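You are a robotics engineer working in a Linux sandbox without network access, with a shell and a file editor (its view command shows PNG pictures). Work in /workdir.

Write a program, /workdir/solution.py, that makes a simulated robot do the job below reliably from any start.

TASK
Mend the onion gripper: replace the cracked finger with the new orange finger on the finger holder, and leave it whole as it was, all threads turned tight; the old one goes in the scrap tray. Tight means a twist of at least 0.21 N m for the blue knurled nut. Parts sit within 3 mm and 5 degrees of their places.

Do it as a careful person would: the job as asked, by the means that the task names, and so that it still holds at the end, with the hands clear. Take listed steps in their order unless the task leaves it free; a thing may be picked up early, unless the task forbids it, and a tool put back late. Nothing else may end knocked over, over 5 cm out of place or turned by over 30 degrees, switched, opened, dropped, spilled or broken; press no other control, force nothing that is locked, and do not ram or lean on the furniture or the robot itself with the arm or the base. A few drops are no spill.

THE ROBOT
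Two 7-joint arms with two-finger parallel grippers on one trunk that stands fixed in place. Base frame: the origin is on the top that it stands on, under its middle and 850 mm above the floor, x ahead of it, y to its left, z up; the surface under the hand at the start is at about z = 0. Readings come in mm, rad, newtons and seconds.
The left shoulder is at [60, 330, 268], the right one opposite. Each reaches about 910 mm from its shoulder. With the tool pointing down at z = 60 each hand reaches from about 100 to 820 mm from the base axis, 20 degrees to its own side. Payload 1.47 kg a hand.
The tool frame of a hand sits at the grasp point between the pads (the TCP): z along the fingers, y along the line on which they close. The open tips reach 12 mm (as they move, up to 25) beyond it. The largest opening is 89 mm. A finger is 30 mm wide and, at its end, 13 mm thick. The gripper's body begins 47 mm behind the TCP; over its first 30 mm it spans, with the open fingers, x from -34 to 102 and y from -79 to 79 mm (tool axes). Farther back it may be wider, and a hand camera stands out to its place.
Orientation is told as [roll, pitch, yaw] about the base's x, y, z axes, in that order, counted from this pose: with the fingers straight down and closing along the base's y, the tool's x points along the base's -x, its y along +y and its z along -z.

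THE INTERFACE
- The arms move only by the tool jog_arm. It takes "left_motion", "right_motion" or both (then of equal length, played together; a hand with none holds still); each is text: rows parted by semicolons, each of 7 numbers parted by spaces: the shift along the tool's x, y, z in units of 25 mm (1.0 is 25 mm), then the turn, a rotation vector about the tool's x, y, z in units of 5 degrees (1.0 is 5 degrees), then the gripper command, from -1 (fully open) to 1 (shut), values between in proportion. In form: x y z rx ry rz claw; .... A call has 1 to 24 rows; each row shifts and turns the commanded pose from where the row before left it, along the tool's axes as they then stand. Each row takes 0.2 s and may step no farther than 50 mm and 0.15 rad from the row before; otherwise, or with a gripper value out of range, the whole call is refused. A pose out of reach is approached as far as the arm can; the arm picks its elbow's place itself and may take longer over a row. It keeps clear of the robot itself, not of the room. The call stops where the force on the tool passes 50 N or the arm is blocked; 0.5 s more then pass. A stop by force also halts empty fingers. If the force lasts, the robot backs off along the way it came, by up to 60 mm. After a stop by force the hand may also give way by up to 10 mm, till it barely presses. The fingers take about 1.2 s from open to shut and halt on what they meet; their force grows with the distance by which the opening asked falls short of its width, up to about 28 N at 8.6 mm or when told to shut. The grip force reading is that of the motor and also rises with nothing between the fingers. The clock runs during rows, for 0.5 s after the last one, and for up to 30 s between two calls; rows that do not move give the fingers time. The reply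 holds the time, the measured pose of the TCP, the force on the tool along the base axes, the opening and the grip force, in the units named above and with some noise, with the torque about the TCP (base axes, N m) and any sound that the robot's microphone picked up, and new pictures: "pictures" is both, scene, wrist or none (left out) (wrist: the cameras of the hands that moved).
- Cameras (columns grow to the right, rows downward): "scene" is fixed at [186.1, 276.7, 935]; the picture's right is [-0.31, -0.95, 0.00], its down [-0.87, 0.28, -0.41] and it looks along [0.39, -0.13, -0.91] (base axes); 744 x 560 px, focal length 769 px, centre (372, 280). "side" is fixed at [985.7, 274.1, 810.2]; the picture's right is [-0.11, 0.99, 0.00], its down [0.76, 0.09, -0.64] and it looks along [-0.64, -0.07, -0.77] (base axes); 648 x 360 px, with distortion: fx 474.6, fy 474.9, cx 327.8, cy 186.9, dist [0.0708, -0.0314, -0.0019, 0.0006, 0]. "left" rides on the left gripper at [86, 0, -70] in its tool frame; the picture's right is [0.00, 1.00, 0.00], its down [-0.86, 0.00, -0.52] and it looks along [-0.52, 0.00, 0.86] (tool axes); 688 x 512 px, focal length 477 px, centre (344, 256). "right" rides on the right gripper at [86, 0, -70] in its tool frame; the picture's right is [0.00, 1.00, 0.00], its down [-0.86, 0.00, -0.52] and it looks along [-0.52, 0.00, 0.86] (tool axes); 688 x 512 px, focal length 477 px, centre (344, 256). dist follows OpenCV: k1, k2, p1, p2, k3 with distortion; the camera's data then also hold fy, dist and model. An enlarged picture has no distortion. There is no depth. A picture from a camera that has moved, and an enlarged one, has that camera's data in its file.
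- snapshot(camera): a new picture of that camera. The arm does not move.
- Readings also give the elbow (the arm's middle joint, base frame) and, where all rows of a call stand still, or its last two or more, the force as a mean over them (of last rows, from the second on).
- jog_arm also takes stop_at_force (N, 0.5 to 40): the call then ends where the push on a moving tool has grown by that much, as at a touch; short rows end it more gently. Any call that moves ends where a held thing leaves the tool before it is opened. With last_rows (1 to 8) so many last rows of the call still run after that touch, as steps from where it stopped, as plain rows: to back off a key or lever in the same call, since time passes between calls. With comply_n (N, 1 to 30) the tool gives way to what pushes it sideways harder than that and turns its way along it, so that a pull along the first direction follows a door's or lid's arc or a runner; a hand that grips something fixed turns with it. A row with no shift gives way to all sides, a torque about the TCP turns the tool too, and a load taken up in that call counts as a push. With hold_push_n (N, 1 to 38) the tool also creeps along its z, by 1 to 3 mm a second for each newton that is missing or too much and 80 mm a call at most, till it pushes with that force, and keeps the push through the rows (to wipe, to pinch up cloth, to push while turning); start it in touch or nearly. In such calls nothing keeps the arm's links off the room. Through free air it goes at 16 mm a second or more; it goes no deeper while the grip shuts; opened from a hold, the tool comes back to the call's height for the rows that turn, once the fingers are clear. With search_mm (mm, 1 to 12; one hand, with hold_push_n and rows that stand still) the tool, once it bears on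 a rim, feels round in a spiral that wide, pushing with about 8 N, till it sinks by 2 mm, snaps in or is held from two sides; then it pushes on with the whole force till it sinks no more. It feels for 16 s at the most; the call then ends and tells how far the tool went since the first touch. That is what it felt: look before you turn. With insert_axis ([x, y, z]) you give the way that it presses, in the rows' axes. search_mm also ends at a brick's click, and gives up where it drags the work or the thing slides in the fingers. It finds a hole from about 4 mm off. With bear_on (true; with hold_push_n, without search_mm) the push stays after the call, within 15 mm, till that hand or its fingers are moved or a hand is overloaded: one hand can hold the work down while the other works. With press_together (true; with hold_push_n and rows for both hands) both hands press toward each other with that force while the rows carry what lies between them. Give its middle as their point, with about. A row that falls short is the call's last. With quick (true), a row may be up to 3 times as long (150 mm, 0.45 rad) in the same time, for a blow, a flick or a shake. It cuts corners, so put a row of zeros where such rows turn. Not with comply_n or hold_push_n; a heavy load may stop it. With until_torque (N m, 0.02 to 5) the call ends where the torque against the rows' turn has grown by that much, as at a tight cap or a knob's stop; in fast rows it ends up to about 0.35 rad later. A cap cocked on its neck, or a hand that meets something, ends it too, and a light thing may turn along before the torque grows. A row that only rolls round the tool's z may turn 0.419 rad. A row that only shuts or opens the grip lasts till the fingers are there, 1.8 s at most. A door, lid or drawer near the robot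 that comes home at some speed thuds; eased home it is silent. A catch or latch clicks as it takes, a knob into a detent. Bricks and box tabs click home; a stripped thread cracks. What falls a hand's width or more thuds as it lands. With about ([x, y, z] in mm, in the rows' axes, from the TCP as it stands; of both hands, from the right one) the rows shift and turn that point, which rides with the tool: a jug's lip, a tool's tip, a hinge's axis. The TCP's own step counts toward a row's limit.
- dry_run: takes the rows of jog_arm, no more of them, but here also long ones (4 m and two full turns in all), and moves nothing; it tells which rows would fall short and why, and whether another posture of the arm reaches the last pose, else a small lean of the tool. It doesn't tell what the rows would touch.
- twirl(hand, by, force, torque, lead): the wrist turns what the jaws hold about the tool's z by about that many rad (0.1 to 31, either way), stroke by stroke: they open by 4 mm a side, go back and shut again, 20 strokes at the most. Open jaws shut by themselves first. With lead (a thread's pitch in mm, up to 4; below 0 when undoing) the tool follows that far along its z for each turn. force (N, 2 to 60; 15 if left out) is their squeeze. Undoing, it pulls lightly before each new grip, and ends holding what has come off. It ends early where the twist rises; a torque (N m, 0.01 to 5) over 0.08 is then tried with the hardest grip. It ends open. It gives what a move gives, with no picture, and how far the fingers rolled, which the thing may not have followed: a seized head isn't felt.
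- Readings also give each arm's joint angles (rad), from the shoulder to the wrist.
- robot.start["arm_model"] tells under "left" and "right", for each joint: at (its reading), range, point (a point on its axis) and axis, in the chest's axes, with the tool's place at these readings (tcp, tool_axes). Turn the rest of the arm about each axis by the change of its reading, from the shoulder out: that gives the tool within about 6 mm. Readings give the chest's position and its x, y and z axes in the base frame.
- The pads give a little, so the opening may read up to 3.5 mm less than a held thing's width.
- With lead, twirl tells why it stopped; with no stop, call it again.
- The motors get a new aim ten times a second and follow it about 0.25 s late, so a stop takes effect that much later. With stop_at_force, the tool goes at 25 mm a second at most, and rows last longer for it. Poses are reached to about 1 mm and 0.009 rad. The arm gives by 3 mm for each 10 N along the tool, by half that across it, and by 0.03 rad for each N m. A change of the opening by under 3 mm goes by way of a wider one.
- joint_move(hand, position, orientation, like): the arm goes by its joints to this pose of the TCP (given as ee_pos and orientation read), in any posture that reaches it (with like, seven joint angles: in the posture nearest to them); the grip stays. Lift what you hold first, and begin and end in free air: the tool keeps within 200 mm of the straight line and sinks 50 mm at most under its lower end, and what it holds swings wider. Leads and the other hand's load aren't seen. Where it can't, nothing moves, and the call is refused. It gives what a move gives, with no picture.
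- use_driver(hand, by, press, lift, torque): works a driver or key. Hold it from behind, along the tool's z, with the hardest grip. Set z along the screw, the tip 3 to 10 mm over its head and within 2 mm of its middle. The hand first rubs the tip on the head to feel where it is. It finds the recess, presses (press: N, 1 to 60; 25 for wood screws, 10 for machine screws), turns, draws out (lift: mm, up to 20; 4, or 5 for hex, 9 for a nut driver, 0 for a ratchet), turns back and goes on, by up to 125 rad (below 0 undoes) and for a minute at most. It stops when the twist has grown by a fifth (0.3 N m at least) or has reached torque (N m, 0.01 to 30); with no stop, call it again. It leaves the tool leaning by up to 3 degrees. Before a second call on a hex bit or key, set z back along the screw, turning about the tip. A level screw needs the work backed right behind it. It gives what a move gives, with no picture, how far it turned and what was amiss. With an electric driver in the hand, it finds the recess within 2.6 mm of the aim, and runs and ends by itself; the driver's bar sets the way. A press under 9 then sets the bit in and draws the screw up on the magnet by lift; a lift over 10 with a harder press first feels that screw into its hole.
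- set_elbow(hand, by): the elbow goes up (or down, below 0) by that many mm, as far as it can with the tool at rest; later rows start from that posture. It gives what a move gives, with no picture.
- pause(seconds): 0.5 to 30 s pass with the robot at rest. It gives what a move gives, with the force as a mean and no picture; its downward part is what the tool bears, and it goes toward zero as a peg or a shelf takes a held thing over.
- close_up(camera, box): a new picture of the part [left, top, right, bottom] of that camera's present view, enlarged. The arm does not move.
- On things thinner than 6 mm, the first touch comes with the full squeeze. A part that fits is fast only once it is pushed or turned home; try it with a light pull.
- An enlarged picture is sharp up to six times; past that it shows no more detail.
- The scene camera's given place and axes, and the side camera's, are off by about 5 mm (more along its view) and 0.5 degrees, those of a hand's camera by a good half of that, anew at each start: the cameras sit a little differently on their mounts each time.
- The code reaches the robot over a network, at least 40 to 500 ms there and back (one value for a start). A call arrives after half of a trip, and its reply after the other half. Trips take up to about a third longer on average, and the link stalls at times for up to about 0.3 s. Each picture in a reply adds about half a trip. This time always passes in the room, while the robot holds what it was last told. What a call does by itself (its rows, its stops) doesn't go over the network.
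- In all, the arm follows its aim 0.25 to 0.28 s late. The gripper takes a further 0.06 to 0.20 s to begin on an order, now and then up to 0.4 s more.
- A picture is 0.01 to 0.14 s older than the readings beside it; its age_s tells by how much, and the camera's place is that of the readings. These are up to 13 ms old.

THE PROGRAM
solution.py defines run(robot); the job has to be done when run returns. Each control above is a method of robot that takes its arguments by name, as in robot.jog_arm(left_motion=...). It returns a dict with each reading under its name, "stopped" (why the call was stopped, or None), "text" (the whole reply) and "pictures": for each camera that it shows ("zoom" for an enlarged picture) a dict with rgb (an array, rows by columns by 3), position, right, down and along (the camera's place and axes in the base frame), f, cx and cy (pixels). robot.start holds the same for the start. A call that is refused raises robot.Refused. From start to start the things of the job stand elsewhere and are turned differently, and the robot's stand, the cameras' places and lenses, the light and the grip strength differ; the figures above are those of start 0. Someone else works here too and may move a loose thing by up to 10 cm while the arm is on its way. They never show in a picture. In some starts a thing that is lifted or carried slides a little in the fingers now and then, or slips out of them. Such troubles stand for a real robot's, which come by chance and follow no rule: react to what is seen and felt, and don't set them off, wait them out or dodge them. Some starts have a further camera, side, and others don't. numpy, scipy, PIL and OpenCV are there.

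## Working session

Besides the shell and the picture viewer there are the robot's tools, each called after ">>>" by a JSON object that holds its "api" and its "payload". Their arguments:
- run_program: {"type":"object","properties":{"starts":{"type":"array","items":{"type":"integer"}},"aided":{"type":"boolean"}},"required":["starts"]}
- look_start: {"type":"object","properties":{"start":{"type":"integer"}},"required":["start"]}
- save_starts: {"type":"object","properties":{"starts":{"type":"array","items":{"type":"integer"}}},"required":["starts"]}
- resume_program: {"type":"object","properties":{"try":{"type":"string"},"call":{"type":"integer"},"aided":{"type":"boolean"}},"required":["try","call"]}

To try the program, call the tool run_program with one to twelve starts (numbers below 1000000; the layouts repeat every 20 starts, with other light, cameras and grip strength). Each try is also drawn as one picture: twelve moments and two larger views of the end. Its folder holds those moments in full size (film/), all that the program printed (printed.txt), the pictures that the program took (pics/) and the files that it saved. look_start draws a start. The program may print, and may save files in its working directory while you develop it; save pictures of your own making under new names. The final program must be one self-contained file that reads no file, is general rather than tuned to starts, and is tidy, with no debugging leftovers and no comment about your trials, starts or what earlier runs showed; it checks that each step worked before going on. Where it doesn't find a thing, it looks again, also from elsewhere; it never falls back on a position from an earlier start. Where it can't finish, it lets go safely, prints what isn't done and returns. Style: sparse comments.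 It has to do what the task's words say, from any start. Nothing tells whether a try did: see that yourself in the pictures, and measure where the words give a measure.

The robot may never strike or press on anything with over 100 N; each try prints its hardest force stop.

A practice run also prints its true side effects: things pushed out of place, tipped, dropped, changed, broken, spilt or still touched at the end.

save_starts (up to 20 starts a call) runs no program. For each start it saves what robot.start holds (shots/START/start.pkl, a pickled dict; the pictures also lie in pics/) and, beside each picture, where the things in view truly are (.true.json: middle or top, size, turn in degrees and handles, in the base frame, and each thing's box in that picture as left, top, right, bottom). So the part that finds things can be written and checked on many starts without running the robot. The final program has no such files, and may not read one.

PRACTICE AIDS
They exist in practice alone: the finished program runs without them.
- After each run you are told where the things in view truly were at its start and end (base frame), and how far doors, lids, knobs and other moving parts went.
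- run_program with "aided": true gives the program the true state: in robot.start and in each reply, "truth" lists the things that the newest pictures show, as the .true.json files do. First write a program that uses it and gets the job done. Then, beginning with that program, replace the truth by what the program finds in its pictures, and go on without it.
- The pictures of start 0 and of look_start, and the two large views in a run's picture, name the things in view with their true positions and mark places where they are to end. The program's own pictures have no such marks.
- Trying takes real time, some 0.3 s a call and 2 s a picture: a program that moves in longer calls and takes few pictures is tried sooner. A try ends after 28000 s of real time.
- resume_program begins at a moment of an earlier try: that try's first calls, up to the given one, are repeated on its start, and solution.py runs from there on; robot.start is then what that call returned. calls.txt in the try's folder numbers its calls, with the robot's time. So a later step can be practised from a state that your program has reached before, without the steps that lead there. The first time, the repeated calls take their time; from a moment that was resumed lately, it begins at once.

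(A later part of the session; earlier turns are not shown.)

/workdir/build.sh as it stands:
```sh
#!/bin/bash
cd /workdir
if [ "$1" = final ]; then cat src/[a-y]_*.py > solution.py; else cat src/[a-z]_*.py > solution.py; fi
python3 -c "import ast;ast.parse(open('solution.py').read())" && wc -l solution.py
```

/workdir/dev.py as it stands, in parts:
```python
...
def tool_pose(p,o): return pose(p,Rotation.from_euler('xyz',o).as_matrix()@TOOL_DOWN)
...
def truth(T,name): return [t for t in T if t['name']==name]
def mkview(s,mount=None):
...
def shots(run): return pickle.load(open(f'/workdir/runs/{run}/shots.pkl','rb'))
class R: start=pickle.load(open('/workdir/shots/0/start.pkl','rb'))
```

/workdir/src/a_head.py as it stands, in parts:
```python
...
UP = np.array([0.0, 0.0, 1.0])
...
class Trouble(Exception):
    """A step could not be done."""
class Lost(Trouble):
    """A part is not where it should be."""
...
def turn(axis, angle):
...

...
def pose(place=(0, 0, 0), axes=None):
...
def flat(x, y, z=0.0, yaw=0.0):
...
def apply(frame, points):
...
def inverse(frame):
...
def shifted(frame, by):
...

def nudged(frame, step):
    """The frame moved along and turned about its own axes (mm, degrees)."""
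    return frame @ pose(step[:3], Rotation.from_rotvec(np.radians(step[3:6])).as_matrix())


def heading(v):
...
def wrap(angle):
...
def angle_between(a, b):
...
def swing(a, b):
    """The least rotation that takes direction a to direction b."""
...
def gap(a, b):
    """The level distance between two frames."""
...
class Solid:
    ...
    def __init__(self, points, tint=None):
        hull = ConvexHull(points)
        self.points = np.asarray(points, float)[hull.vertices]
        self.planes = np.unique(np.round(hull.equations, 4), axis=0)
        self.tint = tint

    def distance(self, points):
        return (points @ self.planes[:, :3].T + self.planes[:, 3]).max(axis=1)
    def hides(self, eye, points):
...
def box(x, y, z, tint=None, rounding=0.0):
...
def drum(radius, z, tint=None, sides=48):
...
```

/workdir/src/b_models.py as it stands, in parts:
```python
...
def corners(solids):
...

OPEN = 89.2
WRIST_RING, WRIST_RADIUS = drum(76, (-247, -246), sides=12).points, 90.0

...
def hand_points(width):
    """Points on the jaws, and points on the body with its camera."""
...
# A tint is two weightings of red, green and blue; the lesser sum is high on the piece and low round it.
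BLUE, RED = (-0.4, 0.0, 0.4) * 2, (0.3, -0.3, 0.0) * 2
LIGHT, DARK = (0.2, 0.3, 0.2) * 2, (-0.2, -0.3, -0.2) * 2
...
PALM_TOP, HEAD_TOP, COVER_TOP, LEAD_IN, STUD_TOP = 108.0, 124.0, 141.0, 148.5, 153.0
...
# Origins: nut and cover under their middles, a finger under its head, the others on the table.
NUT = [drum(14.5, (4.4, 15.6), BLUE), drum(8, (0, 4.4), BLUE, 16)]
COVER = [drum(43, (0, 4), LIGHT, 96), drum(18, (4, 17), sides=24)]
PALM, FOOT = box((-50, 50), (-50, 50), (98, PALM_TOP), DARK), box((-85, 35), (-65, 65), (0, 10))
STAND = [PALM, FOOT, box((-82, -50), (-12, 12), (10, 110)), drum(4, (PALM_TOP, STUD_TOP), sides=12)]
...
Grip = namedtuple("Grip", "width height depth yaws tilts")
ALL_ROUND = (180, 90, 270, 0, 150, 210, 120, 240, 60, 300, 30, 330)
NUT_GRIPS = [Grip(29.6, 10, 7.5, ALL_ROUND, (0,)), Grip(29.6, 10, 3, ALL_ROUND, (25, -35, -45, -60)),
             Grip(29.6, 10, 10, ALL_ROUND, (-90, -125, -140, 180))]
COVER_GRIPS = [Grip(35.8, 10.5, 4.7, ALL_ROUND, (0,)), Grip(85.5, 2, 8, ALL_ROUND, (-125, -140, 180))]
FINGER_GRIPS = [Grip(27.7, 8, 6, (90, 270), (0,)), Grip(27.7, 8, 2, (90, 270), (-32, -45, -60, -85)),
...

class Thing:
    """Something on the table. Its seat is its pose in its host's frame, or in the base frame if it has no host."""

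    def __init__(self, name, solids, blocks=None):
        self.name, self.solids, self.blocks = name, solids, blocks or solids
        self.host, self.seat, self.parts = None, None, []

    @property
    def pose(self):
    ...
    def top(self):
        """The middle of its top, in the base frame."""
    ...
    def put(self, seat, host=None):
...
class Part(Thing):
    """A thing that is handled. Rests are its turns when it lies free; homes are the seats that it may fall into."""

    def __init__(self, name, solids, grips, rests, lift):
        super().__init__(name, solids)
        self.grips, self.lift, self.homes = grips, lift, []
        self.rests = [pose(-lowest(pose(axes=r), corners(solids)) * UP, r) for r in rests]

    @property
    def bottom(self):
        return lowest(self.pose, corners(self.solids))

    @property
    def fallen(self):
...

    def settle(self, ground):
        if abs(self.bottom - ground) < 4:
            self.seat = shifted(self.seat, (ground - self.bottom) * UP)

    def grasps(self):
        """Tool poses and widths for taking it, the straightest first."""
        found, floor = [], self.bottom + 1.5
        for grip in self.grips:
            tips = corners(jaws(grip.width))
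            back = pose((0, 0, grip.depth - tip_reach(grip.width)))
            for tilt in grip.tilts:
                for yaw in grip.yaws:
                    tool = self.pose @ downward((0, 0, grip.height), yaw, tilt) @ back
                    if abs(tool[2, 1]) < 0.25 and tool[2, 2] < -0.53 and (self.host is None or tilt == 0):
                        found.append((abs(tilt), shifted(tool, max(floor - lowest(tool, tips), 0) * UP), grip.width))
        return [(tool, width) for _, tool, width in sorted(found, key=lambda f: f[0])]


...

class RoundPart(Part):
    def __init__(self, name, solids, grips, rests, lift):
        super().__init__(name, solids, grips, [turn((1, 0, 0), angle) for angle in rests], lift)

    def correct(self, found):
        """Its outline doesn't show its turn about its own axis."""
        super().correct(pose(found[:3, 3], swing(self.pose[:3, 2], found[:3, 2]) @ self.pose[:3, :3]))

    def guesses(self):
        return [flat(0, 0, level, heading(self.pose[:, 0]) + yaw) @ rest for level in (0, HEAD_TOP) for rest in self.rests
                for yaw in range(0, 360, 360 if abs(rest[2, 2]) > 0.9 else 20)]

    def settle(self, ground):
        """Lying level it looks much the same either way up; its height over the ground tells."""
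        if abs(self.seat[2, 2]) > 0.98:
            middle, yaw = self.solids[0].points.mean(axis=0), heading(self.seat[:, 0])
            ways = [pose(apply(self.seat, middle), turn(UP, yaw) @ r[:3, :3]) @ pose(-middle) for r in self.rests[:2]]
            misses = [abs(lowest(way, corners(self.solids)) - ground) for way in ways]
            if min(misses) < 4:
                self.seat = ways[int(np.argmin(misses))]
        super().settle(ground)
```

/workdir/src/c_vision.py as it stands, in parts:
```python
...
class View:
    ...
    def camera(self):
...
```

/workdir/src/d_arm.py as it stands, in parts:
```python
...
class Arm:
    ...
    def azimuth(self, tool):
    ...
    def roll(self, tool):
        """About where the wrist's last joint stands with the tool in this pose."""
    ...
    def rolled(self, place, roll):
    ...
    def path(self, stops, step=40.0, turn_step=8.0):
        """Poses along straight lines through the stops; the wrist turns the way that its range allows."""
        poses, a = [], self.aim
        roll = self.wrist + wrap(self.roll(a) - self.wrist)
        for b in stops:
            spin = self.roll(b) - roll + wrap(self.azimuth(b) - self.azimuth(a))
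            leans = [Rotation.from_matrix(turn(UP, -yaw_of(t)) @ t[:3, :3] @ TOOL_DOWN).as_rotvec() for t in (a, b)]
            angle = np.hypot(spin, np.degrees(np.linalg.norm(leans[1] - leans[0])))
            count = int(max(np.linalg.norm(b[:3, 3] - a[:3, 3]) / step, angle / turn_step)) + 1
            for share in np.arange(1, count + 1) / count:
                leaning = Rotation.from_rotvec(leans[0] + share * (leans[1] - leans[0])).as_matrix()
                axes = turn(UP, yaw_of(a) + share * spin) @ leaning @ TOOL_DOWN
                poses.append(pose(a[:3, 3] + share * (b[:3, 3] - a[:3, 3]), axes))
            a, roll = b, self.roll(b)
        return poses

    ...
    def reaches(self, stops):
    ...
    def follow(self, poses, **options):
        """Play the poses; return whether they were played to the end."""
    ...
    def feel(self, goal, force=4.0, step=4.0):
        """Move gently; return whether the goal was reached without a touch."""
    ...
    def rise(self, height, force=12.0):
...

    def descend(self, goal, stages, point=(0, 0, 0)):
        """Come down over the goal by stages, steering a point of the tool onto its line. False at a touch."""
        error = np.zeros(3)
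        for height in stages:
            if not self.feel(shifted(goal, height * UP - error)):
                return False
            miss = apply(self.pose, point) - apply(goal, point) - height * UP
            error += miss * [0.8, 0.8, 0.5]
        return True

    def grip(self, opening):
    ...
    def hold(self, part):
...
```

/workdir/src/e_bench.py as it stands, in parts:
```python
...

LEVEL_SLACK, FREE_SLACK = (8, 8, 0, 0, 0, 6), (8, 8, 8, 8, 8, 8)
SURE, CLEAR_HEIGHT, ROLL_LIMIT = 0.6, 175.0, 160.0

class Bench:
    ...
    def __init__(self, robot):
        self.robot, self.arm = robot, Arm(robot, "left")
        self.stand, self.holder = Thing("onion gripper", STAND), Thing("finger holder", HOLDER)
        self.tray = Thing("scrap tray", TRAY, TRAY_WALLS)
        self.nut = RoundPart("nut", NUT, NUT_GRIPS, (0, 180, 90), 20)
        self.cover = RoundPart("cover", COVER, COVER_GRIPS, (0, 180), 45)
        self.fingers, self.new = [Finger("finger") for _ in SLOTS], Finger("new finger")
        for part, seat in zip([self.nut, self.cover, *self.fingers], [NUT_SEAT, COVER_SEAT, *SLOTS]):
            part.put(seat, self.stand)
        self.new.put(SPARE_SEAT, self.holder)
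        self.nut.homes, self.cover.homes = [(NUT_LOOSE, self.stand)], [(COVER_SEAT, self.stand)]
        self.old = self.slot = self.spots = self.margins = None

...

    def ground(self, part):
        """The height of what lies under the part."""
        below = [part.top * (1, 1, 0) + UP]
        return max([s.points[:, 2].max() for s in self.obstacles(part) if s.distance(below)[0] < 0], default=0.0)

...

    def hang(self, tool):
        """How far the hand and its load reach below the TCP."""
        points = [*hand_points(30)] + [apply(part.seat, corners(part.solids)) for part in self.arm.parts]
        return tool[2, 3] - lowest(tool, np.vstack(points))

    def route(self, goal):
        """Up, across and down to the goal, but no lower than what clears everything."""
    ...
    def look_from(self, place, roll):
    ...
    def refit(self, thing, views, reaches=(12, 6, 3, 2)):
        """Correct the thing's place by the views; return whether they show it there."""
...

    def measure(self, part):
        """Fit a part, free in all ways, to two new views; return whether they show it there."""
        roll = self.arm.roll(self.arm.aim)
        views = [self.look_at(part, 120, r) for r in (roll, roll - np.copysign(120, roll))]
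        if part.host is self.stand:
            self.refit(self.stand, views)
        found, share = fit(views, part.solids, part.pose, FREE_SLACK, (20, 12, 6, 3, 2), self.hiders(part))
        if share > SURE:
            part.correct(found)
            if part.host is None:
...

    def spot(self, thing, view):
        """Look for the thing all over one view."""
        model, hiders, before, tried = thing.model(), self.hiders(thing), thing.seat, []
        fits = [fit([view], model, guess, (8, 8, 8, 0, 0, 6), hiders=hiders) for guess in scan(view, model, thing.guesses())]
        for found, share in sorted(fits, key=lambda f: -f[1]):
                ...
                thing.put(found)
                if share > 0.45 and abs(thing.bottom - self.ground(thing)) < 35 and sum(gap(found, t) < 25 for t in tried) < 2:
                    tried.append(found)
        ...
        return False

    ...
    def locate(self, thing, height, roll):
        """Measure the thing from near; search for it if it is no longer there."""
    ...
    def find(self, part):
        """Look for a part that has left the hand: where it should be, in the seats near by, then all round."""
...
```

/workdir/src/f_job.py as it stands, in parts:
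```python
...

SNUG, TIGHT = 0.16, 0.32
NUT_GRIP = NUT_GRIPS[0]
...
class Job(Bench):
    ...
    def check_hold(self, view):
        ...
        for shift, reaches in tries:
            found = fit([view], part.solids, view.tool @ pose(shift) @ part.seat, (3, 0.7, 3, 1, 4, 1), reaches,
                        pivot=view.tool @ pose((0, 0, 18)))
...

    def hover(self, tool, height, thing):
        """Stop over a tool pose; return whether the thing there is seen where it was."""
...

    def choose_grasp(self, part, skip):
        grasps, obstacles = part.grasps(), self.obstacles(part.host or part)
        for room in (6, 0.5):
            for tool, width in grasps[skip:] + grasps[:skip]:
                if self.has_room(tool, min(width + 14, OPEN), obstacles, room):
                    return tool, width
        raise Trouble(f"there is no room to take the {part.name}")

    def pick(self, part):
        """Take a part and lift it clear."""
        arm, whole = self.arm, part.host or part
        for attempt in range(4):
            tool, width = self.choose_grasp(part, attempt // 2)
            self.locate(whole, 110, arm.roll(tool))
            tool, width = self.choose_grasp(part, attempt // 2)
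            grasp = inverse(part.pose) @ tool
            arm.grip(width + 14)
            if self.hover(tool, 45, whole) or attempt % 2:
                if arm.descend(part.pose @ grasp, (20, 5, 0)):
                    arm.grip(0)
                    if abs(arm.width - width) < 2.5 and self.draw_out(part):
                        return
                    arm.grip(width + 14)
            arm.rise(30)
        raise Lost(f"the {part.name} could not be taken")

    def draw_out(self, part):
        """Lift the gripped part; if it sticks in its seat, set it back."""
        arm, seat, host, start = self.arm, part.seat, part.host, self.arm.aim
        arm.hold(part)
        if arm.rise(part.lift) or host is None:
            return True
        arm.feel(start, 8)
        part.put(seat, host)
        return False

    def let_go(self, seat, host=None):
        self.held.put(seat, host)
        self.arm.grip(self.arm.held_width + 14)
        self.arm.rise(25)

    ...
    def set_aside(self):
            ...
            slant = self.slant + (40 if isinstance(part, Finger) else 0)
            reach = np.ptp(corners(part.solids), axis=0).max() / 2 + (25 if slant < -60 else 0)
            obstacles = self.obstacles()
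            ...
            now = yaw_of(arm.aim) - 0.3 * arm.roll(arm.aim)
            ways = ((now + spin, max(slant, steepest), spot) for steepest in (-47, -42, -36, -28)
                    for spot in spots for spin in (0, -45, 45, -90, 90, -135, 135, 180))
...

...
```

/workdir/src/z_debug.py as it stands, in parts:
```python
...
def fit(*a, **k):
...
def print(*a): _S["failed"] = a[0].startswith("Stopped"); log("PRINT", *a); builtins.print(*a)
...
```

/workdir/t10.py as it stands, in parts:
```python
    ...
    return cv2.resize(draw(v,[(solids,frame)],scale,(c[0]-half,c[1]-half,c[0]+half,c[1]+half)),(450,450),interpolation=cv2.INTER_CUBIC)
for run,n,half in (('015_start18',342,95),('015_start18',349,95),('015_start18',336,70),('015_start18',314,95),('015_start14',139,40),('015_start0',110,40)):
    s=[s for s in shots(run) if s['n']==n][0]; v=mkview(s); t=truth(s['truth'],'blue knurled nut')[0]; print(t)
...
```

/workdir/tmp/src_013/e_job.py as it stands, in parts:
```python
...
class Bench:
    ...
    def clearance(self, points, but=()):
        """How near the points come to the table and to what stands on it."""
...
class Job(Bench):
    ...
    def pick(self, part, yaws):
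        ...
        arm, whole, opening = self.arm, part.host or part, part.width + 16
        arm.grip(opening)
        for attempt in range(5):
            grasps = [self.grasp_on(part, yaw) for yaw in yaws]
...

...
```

View /workdir/tmp/m.png

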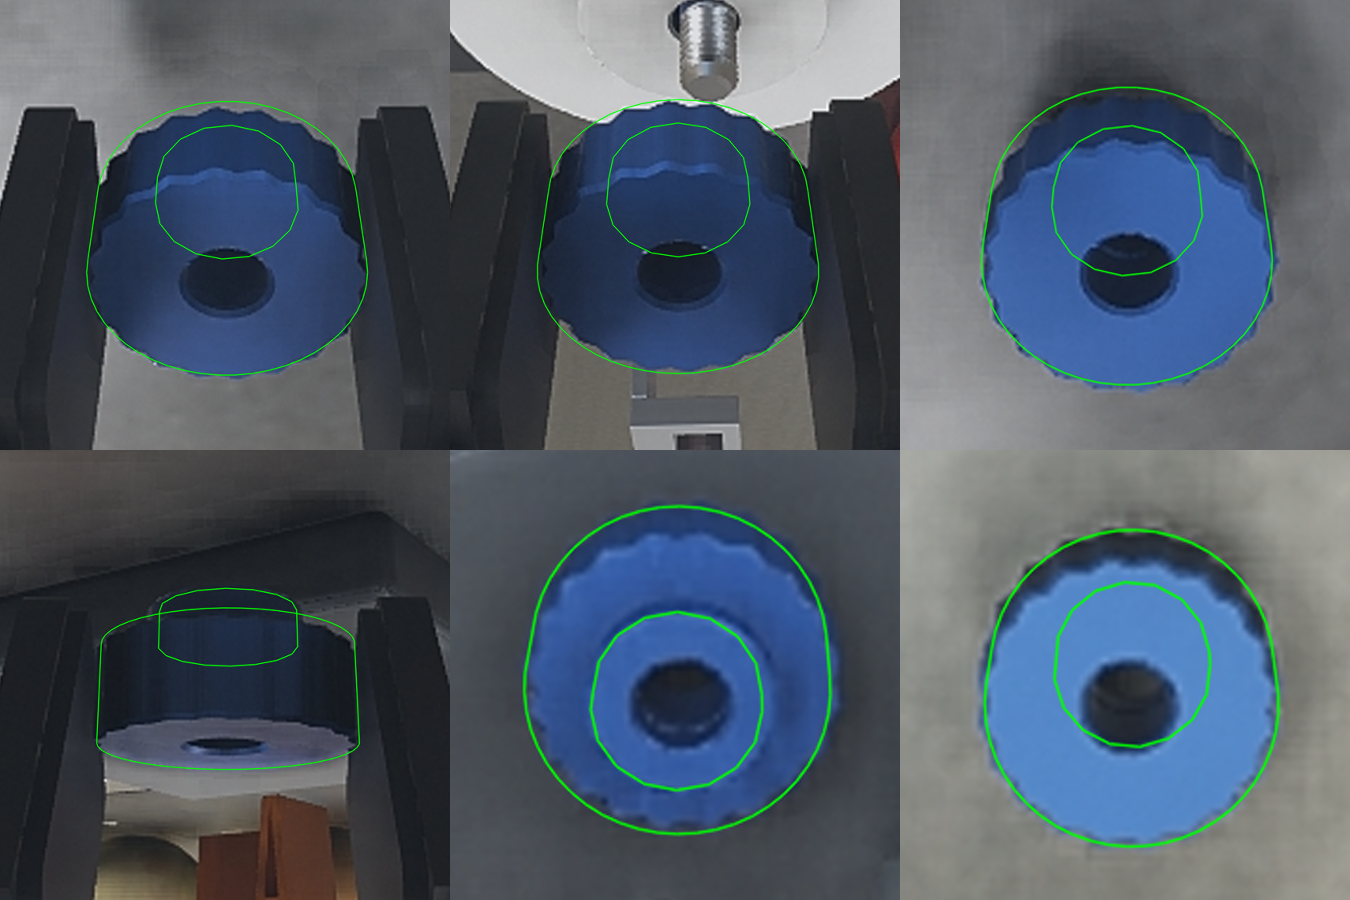

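```bash
cd /workdir && cat > t11.py <<'E'
exec(open('dev.py').read())
import os
if not os.path.exists('tmp/nutviews.pkl'):
    out=[]
    for d in sorted(glob.glob('runs/01[235]_start*')):
        got={'held':[],'table':[],'seat':[]}
        for s in pickle.load(open(d+'/shots.pkl','rb')):
            t=[t for t in truth(s['truth'],'blue knurled nut') if 'centre' in t]
            if not t or t[0].get('tilt',0)>2 or s['n']<14 or s['cam']!='left': continue
            t=t[0]; T=tool_pose(s['pos'],s['ori']); dist=np.linalg.norm(T[:3,3]-t['centre'])
            kind='held' if s['held'] and s['held'][0][0]=='nut' else 'table' if t['centre'][2]<10 and dist<230 and gap(T,pose(t['centre']))<40 else 'seat' if t['centre'][2]>140 and 60<dist<200 else None
            if kind: got[kind].append((d,kind,s,t))
        out+=got['held'][:4]+got['table'][:4]+got['seat'][:2]
    pickle.dump(out,open('tmp/nutviews.pkl','wb'))
data=pickle.load(open('tmp/nutviews.pkl','rb'))
views=[(k,mkview(s),t) for d,k,s,t in data]
rng=np.random.default_rng(0)
for tint,r,z in [((-0.4,0,0.4),14.5,(4.4,15.6)),((-0.5,0,0.25),14.5,(4.4,15.6)),((-0.5,0,0.25),14.6,(4.2,15.8)),((-0.5,0,0.33),14.5,(4.4,15.6)),((-0.5,-0.1,0.33),14.5,(4.4,15.6)),((-0.5,0,0.15),14.5,(4.4,15.6))]:
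    M=[drum(r,z,tint*2),drum(9,(0,z[0]),tint*2,16)]
    line='%s %s %s\n'%(tint,r,z)
    for kind in ('held','table','seat'):
        sh=[];rg=[];er=[]
        for k,v,t in views:
            if k!=kind: continue
            f=flat(*t['centre'])@pose((0,0,-8))
            g,s=fit([v],M,shifted(f,np.r_[rng.normal(0,1.5,2),0]),(8,8,0,0,0,0)); sh.append(s); er.append(apply(inverse(v.tool),g[:3,3])-apply(inverse(v.tool),f[:3,3]))
            g2,s=fit([v],M,g,(8,8,8,0,0,0),(3,2)); e=v.camera[:3,3]; rg.append(np.linalg.norm(g2[:3,3]-e)/np.linalg.norm(f[:3,3]-e)*100-100)
        er=np.array(er)[:,:2]
        line+='   %s n%d share min %.2f p10 %.2f med %.2f  err mean %s sd %s  range%% %.1f sd %.1f\n'%(kind,len(sh),min(sh),np.percentile(sh,10),np.median(sh),er.mean(0),er.std(0),np.mean(rg),np.std(rg))
    print(line,end='')
E
python3 t11.py
```

```text
(-0.4, 0, 0.4) 14.5 (4.4, 15.6)
   held n99 share min 0.36 p10 0.56 med 0.69  err mean [-0.25 -0.3 ] sd [0.57 0.66]  range% 2.3 sd 0.6
   table n57 share min 0.64 p10 0.79 med 0.88  err mean [-0.15 -0.11] sd [0.5 0.5]  range% 1.1 sd 0.3
   seat n54 share min 0.36 p10 0.85 med 0.93  err mean [ 0.03 -0.06] sd [0.71 0.39]  range% 1.4 sd 0.7
(-0.5, 0, 0.25) 14.5 (4.4, 15.6)
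   held n99 share min 0.27 p10 0.52 med 0.76  err mean [-0.28 -0.19] sd [0.57 0.52]  range% 1.7 sd 1.0
   table n57 share min 0.93 p10 0.96 med 1.00  err mean [-0.21 -0.09] sd [0.5  0.49]  range% 0.3 sd 0.5
   seat n54 share min 0.82 p10 0.93 med 0.98  err mean [ 0.01 -0.05] sd [0.7  0.39]  range% 0.8 sd 0.7
(-0.5, 0, 0.25) 14.6 (4.2, 15.8)
   held n99 share min 0.28 p10 0.43 med 0.54  err mean [-0.55 -0.19] sd [0.6  0.54]  range% 2.9 sd 1.2
   table n57 share min 0.72 p10 0.86 med 1.00  err mean [-0.18 -0.1 ] sd [0.52 0.49]  range% 1.2 sd 0.6
   seat n54 share min 0.61 p10 0.86 med 0.94  err mean [-0.04 -0.05] sd [0.74 0.39]  range% 1.7 sd 0.7
(-0.5, 0, 0.33) 14.5 (4.4, 15.6)
   held n99 share min 0.37 p10 0.55 med 0.77  err mean [-0.26 -0.19] sd [0.56 0.53]  range% 1.9 sd 0.6
   table n57 share min 0.93 p10 0.95 med 1.00  err mean [-0.2 -0.1] sd [0.5  0.49]  range% 0.5 sd 0.4
   seat n54 share min 0.76 p10 0.92 med 0.97  err mean [ 0.01 -0.05] sd [0.7  0.39]  range% 0.9 sd 0.7
(-0.5, -0.1, 0.33) 14.5 (4.4, 15.6)
   held n99 share min 0.33 p10 0.57 med 0.78  err mean [-0.27 -0.18] sd [0.57 0.51]  range% 1.7 sd 0.8
   table n57 share min 0.93 p10 0.98 med 1.00  err mean [-0.21 -0.09] sd [0.5  0.49]  range% 0.3 sd 0.5
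   seat n54 share min 0.82 p10 0.93 med 0.98  err mean [ 0.01 -0.05] sd [0.7  0.39]  range% 0.8 sd 0.7
(-0.5, 0, 0.15) 14.5 (4.4, 15.6)
   held n99 share min 0.23 p10 0.49 med 0.74  err mean [-0.3  -0.18] sd [0.58 0.5 ]  range% 1.6 sd 0.9
   table n57 share min 0.82 p10 0.89 med 1.00  err mean [-0.19 -0.09] sd [0.51 0.5 ]  range% 0.1 sd 0.5
   seat n54 share min 0.84 p10 0.93 med 0.98  err mean [ 0.   -0.05] sd [0.7  0.39]  range% 0.7 sd 0.7
```

```bash
cd /workdir && sed -i 's/^for tint,r,z in .*/for tint,r,z in [((-0.5,-0.1,0.35),14.4,(4.5,15.5)),((-0.5,-0.1,0.35),14.3,(4.6,15.6)),((-0.5,-0.1,0.35),14.4,(4.9,15.4)),((-0.5,-0.1,0.35),14.3,(4.4,15.6))]:/' t11.py && python3 t11.py
```

```text
(-0.5, -0.1, 0.35) 14.4 (4.5, 15.5)
   held n99 share min 0.31 p10 0.64 med 0.83  err mean [-0.21 -0.17] sd [0.6  0.49]  range% 0.9 sd 0.6
   table n57 share min 0.94 p10 0.99 med 1.00  err mean [-0.22 -0.09] sd [0.49 0.49]  range% -0.3 sd 0.4
   seat n54 share min 0.89 p10 0.93 med 0.98  err mean [ 0.01 -0.05] sd [0.68 0.39]  range% 0.1 sd 0.7
(-0.5, -0.1, 0.35) 14.3 (4.6, 15.6)
   held n99 share min 0.27 p10 0.63 med 0.82  err mean [-0.09 -0.17] sd [0.6  0.48]  range% 0.4 sd 0.6
   table n57 share min 0.93 p10 0.96 med 1.00  err mean [-0.18 -0.09] sd [0.49 0.49]  range% -0.8 sd 0.4
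   seat n54 share min 0.84 p10 0.93 med 0.97  err mean [ 0.05 -0.05] sd [0.66 0.39]  range% -0.4 sd 0.7
(-0.5, -0.1, 0.35) 14.4 (4.9, 15.4)
   held n99 share min 0.30 p10 0.64 med 0.83  err mean [-0.1  -0.17] sd [0.6  0.48]  range% 0.1 sd 0.6
   table n57 share min 0.94 p10 0.99 med 1.00  err mean [-0.18 -0.09] sd [0.49 0.49]  range% -0.7 sd 0.3
   seat n54 share min 0.89 p10 0.93 med 0.98  err mean [ 0.05 -0.05] sd [0.66 0.39]  range% -0.3 sd 0.7
(-0.5, -0.1, 0.35) 14.3 (4.4, 15.6)
   held n99 share min 0.31 p10 0.65 med 0.81  err mean [-0.18 -0.17] sd [0.61 0.48]  range% 0.7 sd 0.6
   table n57 share min 0.89 p10 0.94 med 1.00  err mean [-0.21 -0.09] sd [0.49 0.49]  range% -0.7 sd 0.5
   seat n54 share min 0.86 p10 0.93 med 0.97  err mean [ 0.02 -0.05] sd [0.66 0.39]  range% -0.3 sd 0.7
```

```bash
cd /workdir && python3 - <<'E'
import re
def sub(f,a,b,n=1):
    s=open(f).read(); assert s.count(a)==n,(f,a,s.count(a)); open(f,'w').write(s.replace(a,b))
A,B,C,D,E_,F=['src/'+x for x in ('a_head.py','b_models.py','c_vision.py','d_arm.py','e_bench.py','f_job.py')]
sub(A,'''def nudged(frame, step):''','''def backed(tool, by):
    return shifted(tool, -by * tool[:3, 2])


def nudged(frame, step):''')
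sub(A,'''        self.tint = tint

    def distance''','''        self.tint, self.top = tint, self.points[:, 2].max()

    def distance''')
sub(B,'OPEN = 89.2\n','OPEN, CAMERA = 89.2, (86, 0, -70)\n')
sub(B,'BLUE, RED = (-0.4, 0.0, 0.4) * 2,','BLUE, RED = (-0.5, -0.1, 0.35) * 2,')
sub(B,'NUT = [drum(14.5, (4.4, 15.6), BLUE), drum(8, (0, 4.4), BLUE, 16)]','NUT = [drum(14.4, (4.7, 15.5), BLUE), drum(9, (0, 4.7), BLUE, 16)]')
sub(B,'box((-85, 35), (-65, 65), (0, 10))','box((-85, 35), (-65, 65), (0, 14))')
sub(B,'(-90, -125, -140, 180))]\nCOVER_GRIPS = [Grip(35.8, 10.5, 4.7, ALL_ROUND, (0,)), Grip(85.5, 2, 8, ALL_ROUND, (-125, -140, 180))]',
      '(-90, -125, 133, -140, 145, 180))]\nCOVER_GRIPS = [Grip(35.8, 10.5, 4.7, ALL_ROUND, (0,)), Grip(35.8, 10.5, 2, ALL_ROUND, (-30, -45)),\n               Grip(85.5, 2, 8, ALL_ROUND, (-125, 133, -140, 180))]')
sub(B,'''class Thing:''','''LEVEL_SLACK, STEADY_SLACK, FREE_SLACK = (8, 8, 0, 0, 0, 6), (8, 8, 8, 0, 0, 6), (8, 8, 8, 8, 8, 8)


class Thing:''')
sub(B,'''homes are the seats that it may fall into."""

''','''homes are the seats that it may fall into."""

    slack, slack_in_jaws = FREE_SLACK, (3, 0.7, 3, 1, 4, 1)

''')
sub(B,'''    def settle(self, ground):
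        if abs(self.bottom - ground) < 4:
            self.seat = shifted(self.seat, (ground - self.bottom) * UP)
''','''    def likenesses(self):
        """Poses that look much like its own."""
        return [self.pose]
''')
s=open(B).read(); i=s.index('class RoundPart')
s=s[:i]+'''class RoundPart(Part):
    def __init__(self, name, solids, grips, rests, lift):
        super().__init__(name, solids, grips, [turn((1, 0, 0), angle) for angle in rests], lift)

    def correct(self, found):
        """Its outline doesn't show its turn about its own axis."""
        if angle_between(self.pose[:, 2], found[:, 2]) < 20:
            found = pose(found[:3, 3], swing(self.pose[:3, 2], found[:3, 2]) @ self.pose[:3, :3])
        super().correct(found)

    def guesses(self, levels=(0, HEAD_TOP)):
        return [flat(0, 0, level, heading(self.pose[:, 0]) + yaw) @ rest for level in levels for rest in self.rests
                for yaw in range(0, 360, 360 if abs(rest[2, 2]) > 0.9 else 20)]

    def likenesses(self):
        middle = self.solids[0].points.mean(axis=0)
        others = self.guesses((0,)) if self.host is None else []
        return [self.pose] + [shifted(other, apply(self.pose, middle) - apply(other, middle)) for other in others]


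class Nut(RoundPart):
    """Its outline is too round to show a tilt."""

    slack, slack_in_jaws = STEADY_SLACK, (0, 0.7, 3, 0, 0, 0)
'''
open(B,'w').write(s)

sub(D,'''            spin = self.roll(b) - roll + wrap(self.azimuth(b) - self.azimuth(a))
''','''            change = wrap(self.roll(b) - roll)
            change = change if abs(change) < 20 else self.roll(b) - roll
            spin = change + wrap(self.azimuth(b) - self.azimuth(a))
''')
sub(D,'a, roll = b, self.roll(b)','a, roll = b, roll + change')
sub(D,'''    def descend(self, goal, stages, point=(0, 0, 0)):
        """Come down over the goal by stages, steering a point of the tool onto its line. False at a touch."""
        error = np.zeros(3)
        for height in stages:
            if not self.feel(shifted(goal, height * UP - error)):
                return False
            miss = apply(self.pose, point) - apply(goal, point) - height * UP
''','''    def descend(self, goal, stages, point=(0, 0, 0), line=UP):
        """Come down a line to the goal by stages, steering a point of the tool onto it. False at a touch."""
        error = np.zeros(3)
        for height in stages:
            if not self.feel(shifted(goal, height * line - error)):
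                return False
            miss = apply(self.pose, point) - apply(goal, point) - height * line
''')

sub(E_,'''LEVEL_SLACK, FREE_SLACK = (8, 8, 0, 0, 0, 6), (8, 8, 8, 8, 8, 8)
''','')
sub(E_,'self.nut = RoundPart(','self.nut = Nut(')
s=open(E_).read(); i=s.index('    def ground('); j=s.index('    def hang(')
s=s[:i]+'''    def clearance(self, part, frame):
        """How high the part, in this pose, is over what lies under it."""
        points = apply(frame, corners(part.solids))
        middle = points.mean(axis=0)
        under = [s.top for s in self.hiders(part) if s.top < middle[2] + 4 and s.hides(middle + 50 * UP, [middle * (1, 1, -1)])[0]]
        return points[:, 2].min() - max(under, default=0.0)

    def is_clear(self, tool, width, solids, room):
        """Whether hand and wrist are clear of the table and the solids with the tool in this pose."""
        tips, body = (apply(tool, points) for points in hand_points(round(width)))
        wrist = apply(tool, WRIST_RING)
        return body[:, 2].min() > 3 and wrist[:, 2].min() > WRIST_RADIUS and all(
            s.distance(body).min() > max(room, 5) and s.distance(wrist).min() > WRIST_RADIUS
            and (s.top < tips[:, 2].min() or s.distance(tips).min() > room) for s in solids)

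    def has_room(self, tool, width, obstacles, room):
        return (abs(self.arm.roll(tool)) < ROLL_LIMIT and self.is_clear(tool, width, obstacles, room)
                and self.arm.reaches([*self.route(tool), tool]))

'''+s[j:]
i=s.index('    def measure('); j=s.index('    def spot(')
s=s[:i]+'''    def view_pair(self, part):
        """Two new views of a part, from different sides on which little hides it."""
        arm, points, hiders = self.arm, apply(part.pose, corners(part.solids)), self.hiders(part)
        above, now = np.r_[part.top[:2], max(part.top[2] + 110, 200)], arm.roll(arm.aim)
        tools = {roll: arm.rolled(above, roll) @ pose((40, 0, 0)) for roll in range(-150, 151, 30)}
        hidden = {roll: np.any([s.hides(apply(tool, CAMERA), points) for s in hiders], axis=0).mean() for roll, tool in tools.items()}
        pairs = [(a, b) for a in tools for b in tools if abs(wrap(a - b)) >= 90]
        pair = min(pairs, key=lambda p: hidden[p[0]] + hidden[p[1]] + (abs(p[0] - now) + abs(p[1] - p[0])) / 2000)
        return [self.look_from(tools[roll][:3, 3], roll) for roll in pair]

    def measure(self, part):
        """Fit a part to two new views; return whether they show it there. Of likenesses, the one that rests wins."""
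        views, hiders = self.view_pair(part), self.hiders(part)
        if part.host is self.stand:
            self.refit(self.stand, views)
        fits = [fit(views, part.solids, start, part.slack, (20, 12, 6, 3, 2), hiders) for start in part.likenesses()]
        found, share = max(fits, key=lambda f: f[1] - 0.04 * min(abs(self.clearance(part, f[0])), 8))
        if share > SURE:
            off = self.clearance(part, found)
            part.correct(shifted(found, -off * UP) if part.host is None and abs(off) < 3 else found)
        return share > SURE

'''+s[j:]
open(E_,'w').write(s)
sub(E_,'guess, (8, 8, 8, 0, 0, 6), hiders','guess, STEADY_SLACK, hiders')
sub(E_,'abs(thing.bottom - self.ground(thing)) < 35','abs(self.clearance(thing, found)) < 35')

sub(F,'SNUG, TIGHT = 0.16, 0.32','SNUG, TIGHT, STANDOFF = 0.16, 0.32, 50.0')
sub(F,'part.seat, (3, 0.7, 3, 1, 4, 1), reaches,','part.seat, part.slack_in_jaws, reaches,')
s=open(F).read(); i=s.index('    def choose_grasp('); j=s.index('    def let_go(')
s=s[:i]+'''    def choose_grasp(self, part, skip):
        """A grasp to which the hand can come from above and then along its fingers."""
        grasps, solids, obstacles = part.grasps(), self.hiders(part.host or part), self.obstacles(part.host or part)
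        for room in (4, 0.5):
            for tool, width in grasps[skip:] + grasps[:skip]:
                opening = min(width + 14, OPEN)
                if (all(self.is_clear(backed(tool, by), opening, solids, room) for by in (0, STANDOFF / 2))
                        and self.has_room(backed(tool, STANDOFF), opening, obstacles, room)):
                    return tool, width
        raise Trouble(f"there is no room to take the {part.name}")

    def pick(self, part):
        """Take a part and lift it clear."""
        arm = self.arm
        for attempt in range(4):
            if part.host is not None:
                self.locate(part.host, 110, arm.roll(self.choose_grasp(part, attempt // 2)[0]))
            elif attempt:
                self.find(part)
            tool, width = self.choose_grasp(part, attempt // 2)
            grasp = inverse(part.pose) @ tool
            arm.grip(width + 14)
            if self.hover(backed(tool, STANDOFF), 0, part.host or part) or attempt % 2:
                if arm.descend(part.pose @ grasp, (20, 5, 0), line=-tool[:3, 2]):
                    arm.grip(0)
                    if abs(arm.width - width) < 2.5 and self.draw_out(part):
                        return
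                    arm.grip(width + 14)
                arm.feel(backed(arm.aim, STANDOFF), 12, 5)
        raise Lost(f"the {part.name} could not be taken")

    def draw_out(self, part):
        """Lift the gripped part; if it sticks in its seat, set it back."""
        arm, seat, host, start = self.arm, part.seat, part.host, self.arm.aim
        arm.hold(part)
        if host is None:
            arm.follow(arm.path([shifted(start, 5 * UP), shifted(backed(start, STANDOFF), 5 * UP)], 5), stop_at_force=12)
        elif not arm.rise(part.lift):
            arm.feel(start, 8)
            part.put(seat, host)
        return part.host is arm

'''+s[j:]
open(F,'w').write(s)
sub(F,'(25 if slant < -60 else 0)','(25 if abs(slant) > 60 else 0)')
sub(F,'max(slant, steepest), spot)','np.clip(slant, steepest, 8 - steepest), spot)')
E
./build.sh; cat t9.py | head -50
```

```text
1339 solution.py
exec(open('dev.py').read())
import time
for st in range(20):
    R.start=pickle.load(open(f'shots/{st}/start.pkl','rb')); out=[]
    T=json.load(open(glob.glob(f'shots/{st}/pics/*scene.true.json')[0])); T=T if isinstance(T,list) else T['things']
    t=truth(T,'onion gripper')
    for cam in ('left','scene'):
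        b=Job(R); t0=time.time(); ok=b.spot(b.stand,View(R.start['pictures'][cam],b.arm.mount,b.arm.pose,b.arm.width))
        out.append((cam,ok,b.stand.pose[:2,3].round() if ok else None,round(time.time()-t0,1)))
    print(st,out,t and t[0]['centre'])
b=Job(R)
for part in (b.nut,b.cover,b.new):
    part.put(flat(500,200)@part.rests[0]); v=View(R.start['pictures']['left'],b.arm.mount,b.arm.pose,b.arm.width)
    t0=time.time(); g=scan(v,part.solids,part.guesses()); print(part.name,len(part.guesses()),time.time()-t0)
    for r in part.rests:
        part.put(flat(500,200)@r); G=part.grasps()
        print('  ',len(G),[(round(w),round(angle_between(t[:3,2],-UP)),round(t[2,3]),round(lowest(t,hand_points(round(w))[1])),round(lowest(t,WRIST_RING))) for t,w in G[:8]])
```

```bash
cd /workdir && cat > t12.py <<'E'
exec(open('dev.py').read())
import time
R.start=pickle.load(open('shots/14/start.pkl','rb'))
class RR(R):
    @staticmethod
    def dry_run(**k): return {"text":""}
b=Job(RR); b.stand.put(flat(224,525.8,0,107)); b.holder.put(flat(285,275,0,114)); b.tray.put(flat(383,272,0,86))
S=shots('015_start14'); V={s['n']:mkview(s) for s in S}; print(list(V))
b.nut.put(pose((281.6,492.9,20.1),turn(UP,-88)@turn((1,0,0),90)))
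b.view_pair=lambda p:[V[137],V[139]]
t0=time.time(); print(b.measure(b.nut),b.nut.pose,time.time()-t0)
t0=time.time(); tool,w=b.choose_grasp(b.nut,0); print(tool,w,angle_between(tool[:3,2],-UP),b.arm.roll(tool),time.time()-t0)
del b.view_pair
b.look_from=lambda p,r:(p,r)
print(b.view_pair(b.nut))
# reachable map for the nut around the stand
for rest in (0,1):
  for x in range(-100,71,15):
    row=''
    for y in range(-90,1,10):
        f=b.stand.pose@flat(x,y,30)@b.nut.rests[rest]; f=shifted(f,-b.clearance(b.nut,f)*UP); b.nut.put(f)
        if any(s.distance(apply(f,corners(NUT))).min()<-0.5 for s in b.hiders(b.nut)): row+='    #'; continue
        try: t,w=b.choose_grasp(b.nut,0); row+='%5d'%round(np.degrees(np.arcsin(t[2,0])))
        except Trouble: row+='    -'
    print('%4d'%x,row)
E
python3 t12.py
```

```text
[3, 5, 7, 9, 11, 14, 16, 18, 21, 24, 28, 48, 57, 66, 75, 84, 93, 102, 111, 120, 126, 131, 133, 135, 137, 139, 144, 147]
True [[  0.03  -1.    -0.   274.86]
 [ -1.    -0.03  -0.   492.46]
 [  0.     0.    -1.    29.5 ]
 [  0.     0.     0.     1.  ]] 2.567805767059326Traceback (most recent call last):
  File "/workdir/t12.py", line 12, in <module>
    t0=time.time(); tool,w=b.choose_grasp(b.nut,0); print(tool,w,angle_between(tool[:3,2],-UP),b.arm.roll(tool),time.time()-t0)
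                           ~~~~~~~~~~~~~~^^^^^^^^^
  File "solution", line 946, in choose_grasp
Trouble: there is no room to take the nut
```

```bash
cd /workdir && sed -n 1,11p t12.py > t12b.py && cat >> t12b.py <<'E'
solids,obs=b.hiders(b.nut),b.obstacles(b.nut)
for tool,w in b.nut.grasps():
    tilt=np.degrees(np.arcsin(tool[2,0]))
    if tilt>-20: continue
    out=[]
    for by,S_ in ((0,solids),(25,solids),(50,obs)):
        t=backed(tool,by); tips,body=(apply(t,p) for p in hand_points(44)); wr=apply(t,WRIST_RING)
        out.append('tips %.0f body %.0f z %.0f wrist %.0f z %.0f'%(min(s.distance(tips).min() for s in S_ if s.top>tips[:,2].min()),min(s.distance(body).min() for s in S_),body[:,2].min(),min(s.distance(wr).min() for s in S_),wr[:,2].min()))
    d=(inverse(b.stand.pose)@tool)[:3,2]
    if d[1]>0: print('%4.0f dir %4.0f roll %4.0f'%(tilt,heading(-d),b.arm.roll(tool)),' | '.join(out))
E
python3 t12b.py
```

```text
[3, 5, 7, 9, 11, 14, 16, 18, 21, 24, 28, 48, 57, 66, 75, 84, 93, 102, 111, 120, 126, 131, 133, 135, 137, 139, 144, 147]
True [[  0.03  -1.    -0.   274.86]
 [ -1.    -0.03  -0.   492.46]
 [  0.     0.    -1.    29.5 ]
 [  0.     0.     0.     1.  ]] 2.658417224884033
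 -47 dir  -16 roll   53 tips -5 body -5 z 0 wrist 107 z 156 | tips -5 body -6 z 17 wrist 115 z 173 | tips -37 body -5 z 34 wrist 130 z 190
 -47 dir -106 roll  -34 tips 0 body 9 z 0 wrist 132 z 156 | tips 10 body 24 z 17 wrist 149 z 173 | tips 13 body 39 z 34 wrist 164 z 190
 -47 dir  -46 roll   23 tips -6 body -5 z 0 wrist 102 z 156 | tips -6 body -4 z 17 wrist 115 z 173 | tips -22 body 7 z 34 wrist 128 z 190
 -47 dir  -76 roll   -5 tips -4 body -3 z 0 wrist 132 z 156 | tips 1 body 14 z 17 wrist 149 z 173 | tips -1 body 31 z 34 wrist 166 z 190
 -47 dir -136 roll  -64 tips -9 body 9 z 0 wrist 118 z 156 | tips 3 body 22 z 17 wrist 135 z 173 | tips 15 body 35 z 34 wrist 152 z 190
 -47 dir -166 roll  -93 tips -9 body -4 z 0 wrist 70 z 156 | tips -6 body 9 z 17 wrist 87 z 173 | tips -2 body 8 z 34 wrist 96 z 190
 -35 dir  -16 roll   53 tips -5 body -7 z 24 wrist 101 z 203 | tips -6 body -6 z 44 wrist 118 z 224 | tips -37 body -6 z 65 wrist 136 z 244
 -35 dir -106 roll  -35 tips -0 body -3 z 24 wrist 137 z 203 | tips 7 body 16 z 44 wrist 156 z 224 | tips 5 body 31 z 65 wrist 172 z 244
 -35 dir  -46 roll   24 tips -5 body -5 z 24 wrist 107 z 203 | tips -7 body -6 z 44 wrist 121 z 224 | tips -28 body 6 z 65 wrist 142 z 244
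 -35 dir  -76 roll   -5 tips -4 body -5 z 24 wrist 127 z 203 | tips -1 body 3 z 44 wrist 148 z 224 | tips -9 body 19 z 65 wrist 162 z 244
 -35 dir -136 roll  -64 tips -8 body -1 z 24 wrist 131 z 203 | tips -1 body 14 z 44 wrist 150 z 224 | tips 9 body 29 z 65 wrist 160 z 244
 -35 dir -166 roll  -94 tips -9 body -8 z 24 wrist 109 z 203 | tips -9 body 7 z 44 wrist 130 z 224 | tips -4 body 24 z 65 wrist 150 z 244
```

```bash
cd /workdir && python3 - <<'E'
def sub(f,a,b,n=1):
    s=open(f).read(); assert s.count(a)==n,(f,a,s.count(a)); open(f,'w').write(s.replace(a,b))
A,B,C,D,E_,F=['src/'+x for x in ('a_head.py','b_models.py','c_vision.py','d_arm.py','e_bench.py','f_job.py')]
sub(B,'ALL_ROUND = (180, 90, 270, 0, 150, 210, 120, 240, 60, 300, 30, 330)','ALL_ROUND = (180, 90, 270, 0, *(a for a in range(0, 360, 10) if a % 90))')
sub(B,'(25, -35, -45, -60)','(25, -35, -42, -60)')
sub(B,'(-90, -125, 133, -140, 145, 180))]\nCOVER_GRIPS = [Grip(35.8, 10.5, 4.7, ALL_ROUND, (0,)), Grip(35.8, 10.5, 2, ALL_ROUND, (-30, -45)),\n               Grip(85.5, 2, 8, ALL_ROUND, (-125, 133, -140, 180))]',
 '(-90, -125, 137, -140, 145, 180))]\nCOVER_GRIPS = [Grip(35.8, 10.5, 4.7, ALL_ROUND, (0,)), Grip(85.5, 2, 8, ALL_ROUND, (-125, -140, 180))]')
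sub(B,'abs(tool[2, 1]) < 0.25 and','abs(tool[2, 1]) < (0.5 if tilt == 0 else 0.13) and')
sub(F,'''        for room in (4, 0.5):
            for tool, width in grasps[skip:] + grasps[:skip]:
                opening = min(width + 14, OPEN)
''','''        for room, margin in ((4, 14), (0.5, 8)):
            for tool, width in grasps[skip:] + grasps[:skip]:
                opening = min(width + margin, OPEN)
''')
sub(F,'''                    return tool, width
''','''                    return tool, width, opening
''')
sub(F,'''            tool, width = self.choose_grasp(part, attempt // 2)
            grasp = inverse(part.pose) @ tool
            arm.grip(width + 14)
''','''            tool, width, opening = self.choose_grasp(part, attempt // 2)
            grasp = inverse(part.pose) @ tool
            arm.grip(opening)
''')
sub(F,'''                    arm.grip(width + 14)
                arm.feel''','''                    arm.grip(opening)
                arm.feel''')
E
sed -i 's/tool,w=b.choose/tool,w,o=b.choose/; s/t,w=b.choose/t,w,o=b.choose/' t12.py; time python3 t12.py
```

```text
[3, 5, 7, 9, 11, 14, 16, 18, 21, 24, 28, 48, 57, 66, 75, 84, 93, 102, 111, 120, 126, 131, 133, 135, 137, 139, 144, 147]
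True [[  0.03  -1.    -0.   274.86]
 [ -1.    -0.03  -0.   492.46]
 [  0.     0.    -1.    29.5 ]
 [  0.     0.     0.     1.  ]] 2.862865447998047
[[ -0.57  -0.03  -0.82 287.  ]
 [ -0.01   1.    -0.02 492.78]
 [  0.82   0.    -0.57  42.72]
 [  0.     0.     0.     1.  ]] 29.6 54.99999999999999 145.83724202869791 0.3440248966217041
[(array([290.42, 529.31, 200.  ]), 30), (array([311.7, 476.9, 200. ]), -60)]
-100     0   25  -35  -35    -    -    -    -    -    -
 -85   -35  -35    #    #    #    #    #    #    #    #
 -70   -35  -35    #  -35  -35  -35  -42    #    #    #
 -55   -35  -35    #  -35  -35  -42    -    #    #    #
 -40   -35  -35    #  -35  -35  -42    -    #    #    #
 -25   -35  -35    #  -35  -42    -    -    #    #    -
 -10   -35  -35    #  -35  -42    #    #    #    -    -
   5   -35  -35    #  -35  -35    #    #    #    -    -
  20   -35  -35    #  -35  -42    #    #    -    #    #
  35   -35  -35    #  -35  -35  -42    -    #    #  -42
  50   -35  -35  -35  -35  -35  -35  -35  -35  -35  -35
  65    25   25  -35  -35  -35  -35  -35  -35  -35  -35
-100    55   55   55   40    -    -    -    -    -    -
 -85    55   55    #    #    #    #    #    #    #    #
 -70    55   40    #   55   55   55   55    #    #    #
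 -55    55   55    #   55   55   55    -    #    #    #
 -40    55   55    #   55   55    -    -    #    #    #
 -25    55   55    #   55   55    -    -    -    #    #
 -10    55   55    #   55   55    #    #    -    -    -
   5    55   55    #   55   55    #    #    -    -    -
  20    55   55    #   55  -43    -    -    -    -    -
  35    55   55    #   55   55    -    -    -    #    #
  50    55   55   55   55   55   55   55   55   55   55
  65    55   55   55   55   55   55   55   55   55   55
real	0m51.824s
user	1m13.108s
sys	0m1.820s
```

```bash
cd /workdir && sed -i 's/(25, -35, -42, -60)/(25, -35, 40, -42, 55, -60)/' src/b_models.py && sed -i 's/^DROP = .*/DROP = 0.3/' src/z_debug.py && ./build.sh
```

```text
1338 solution.py
```

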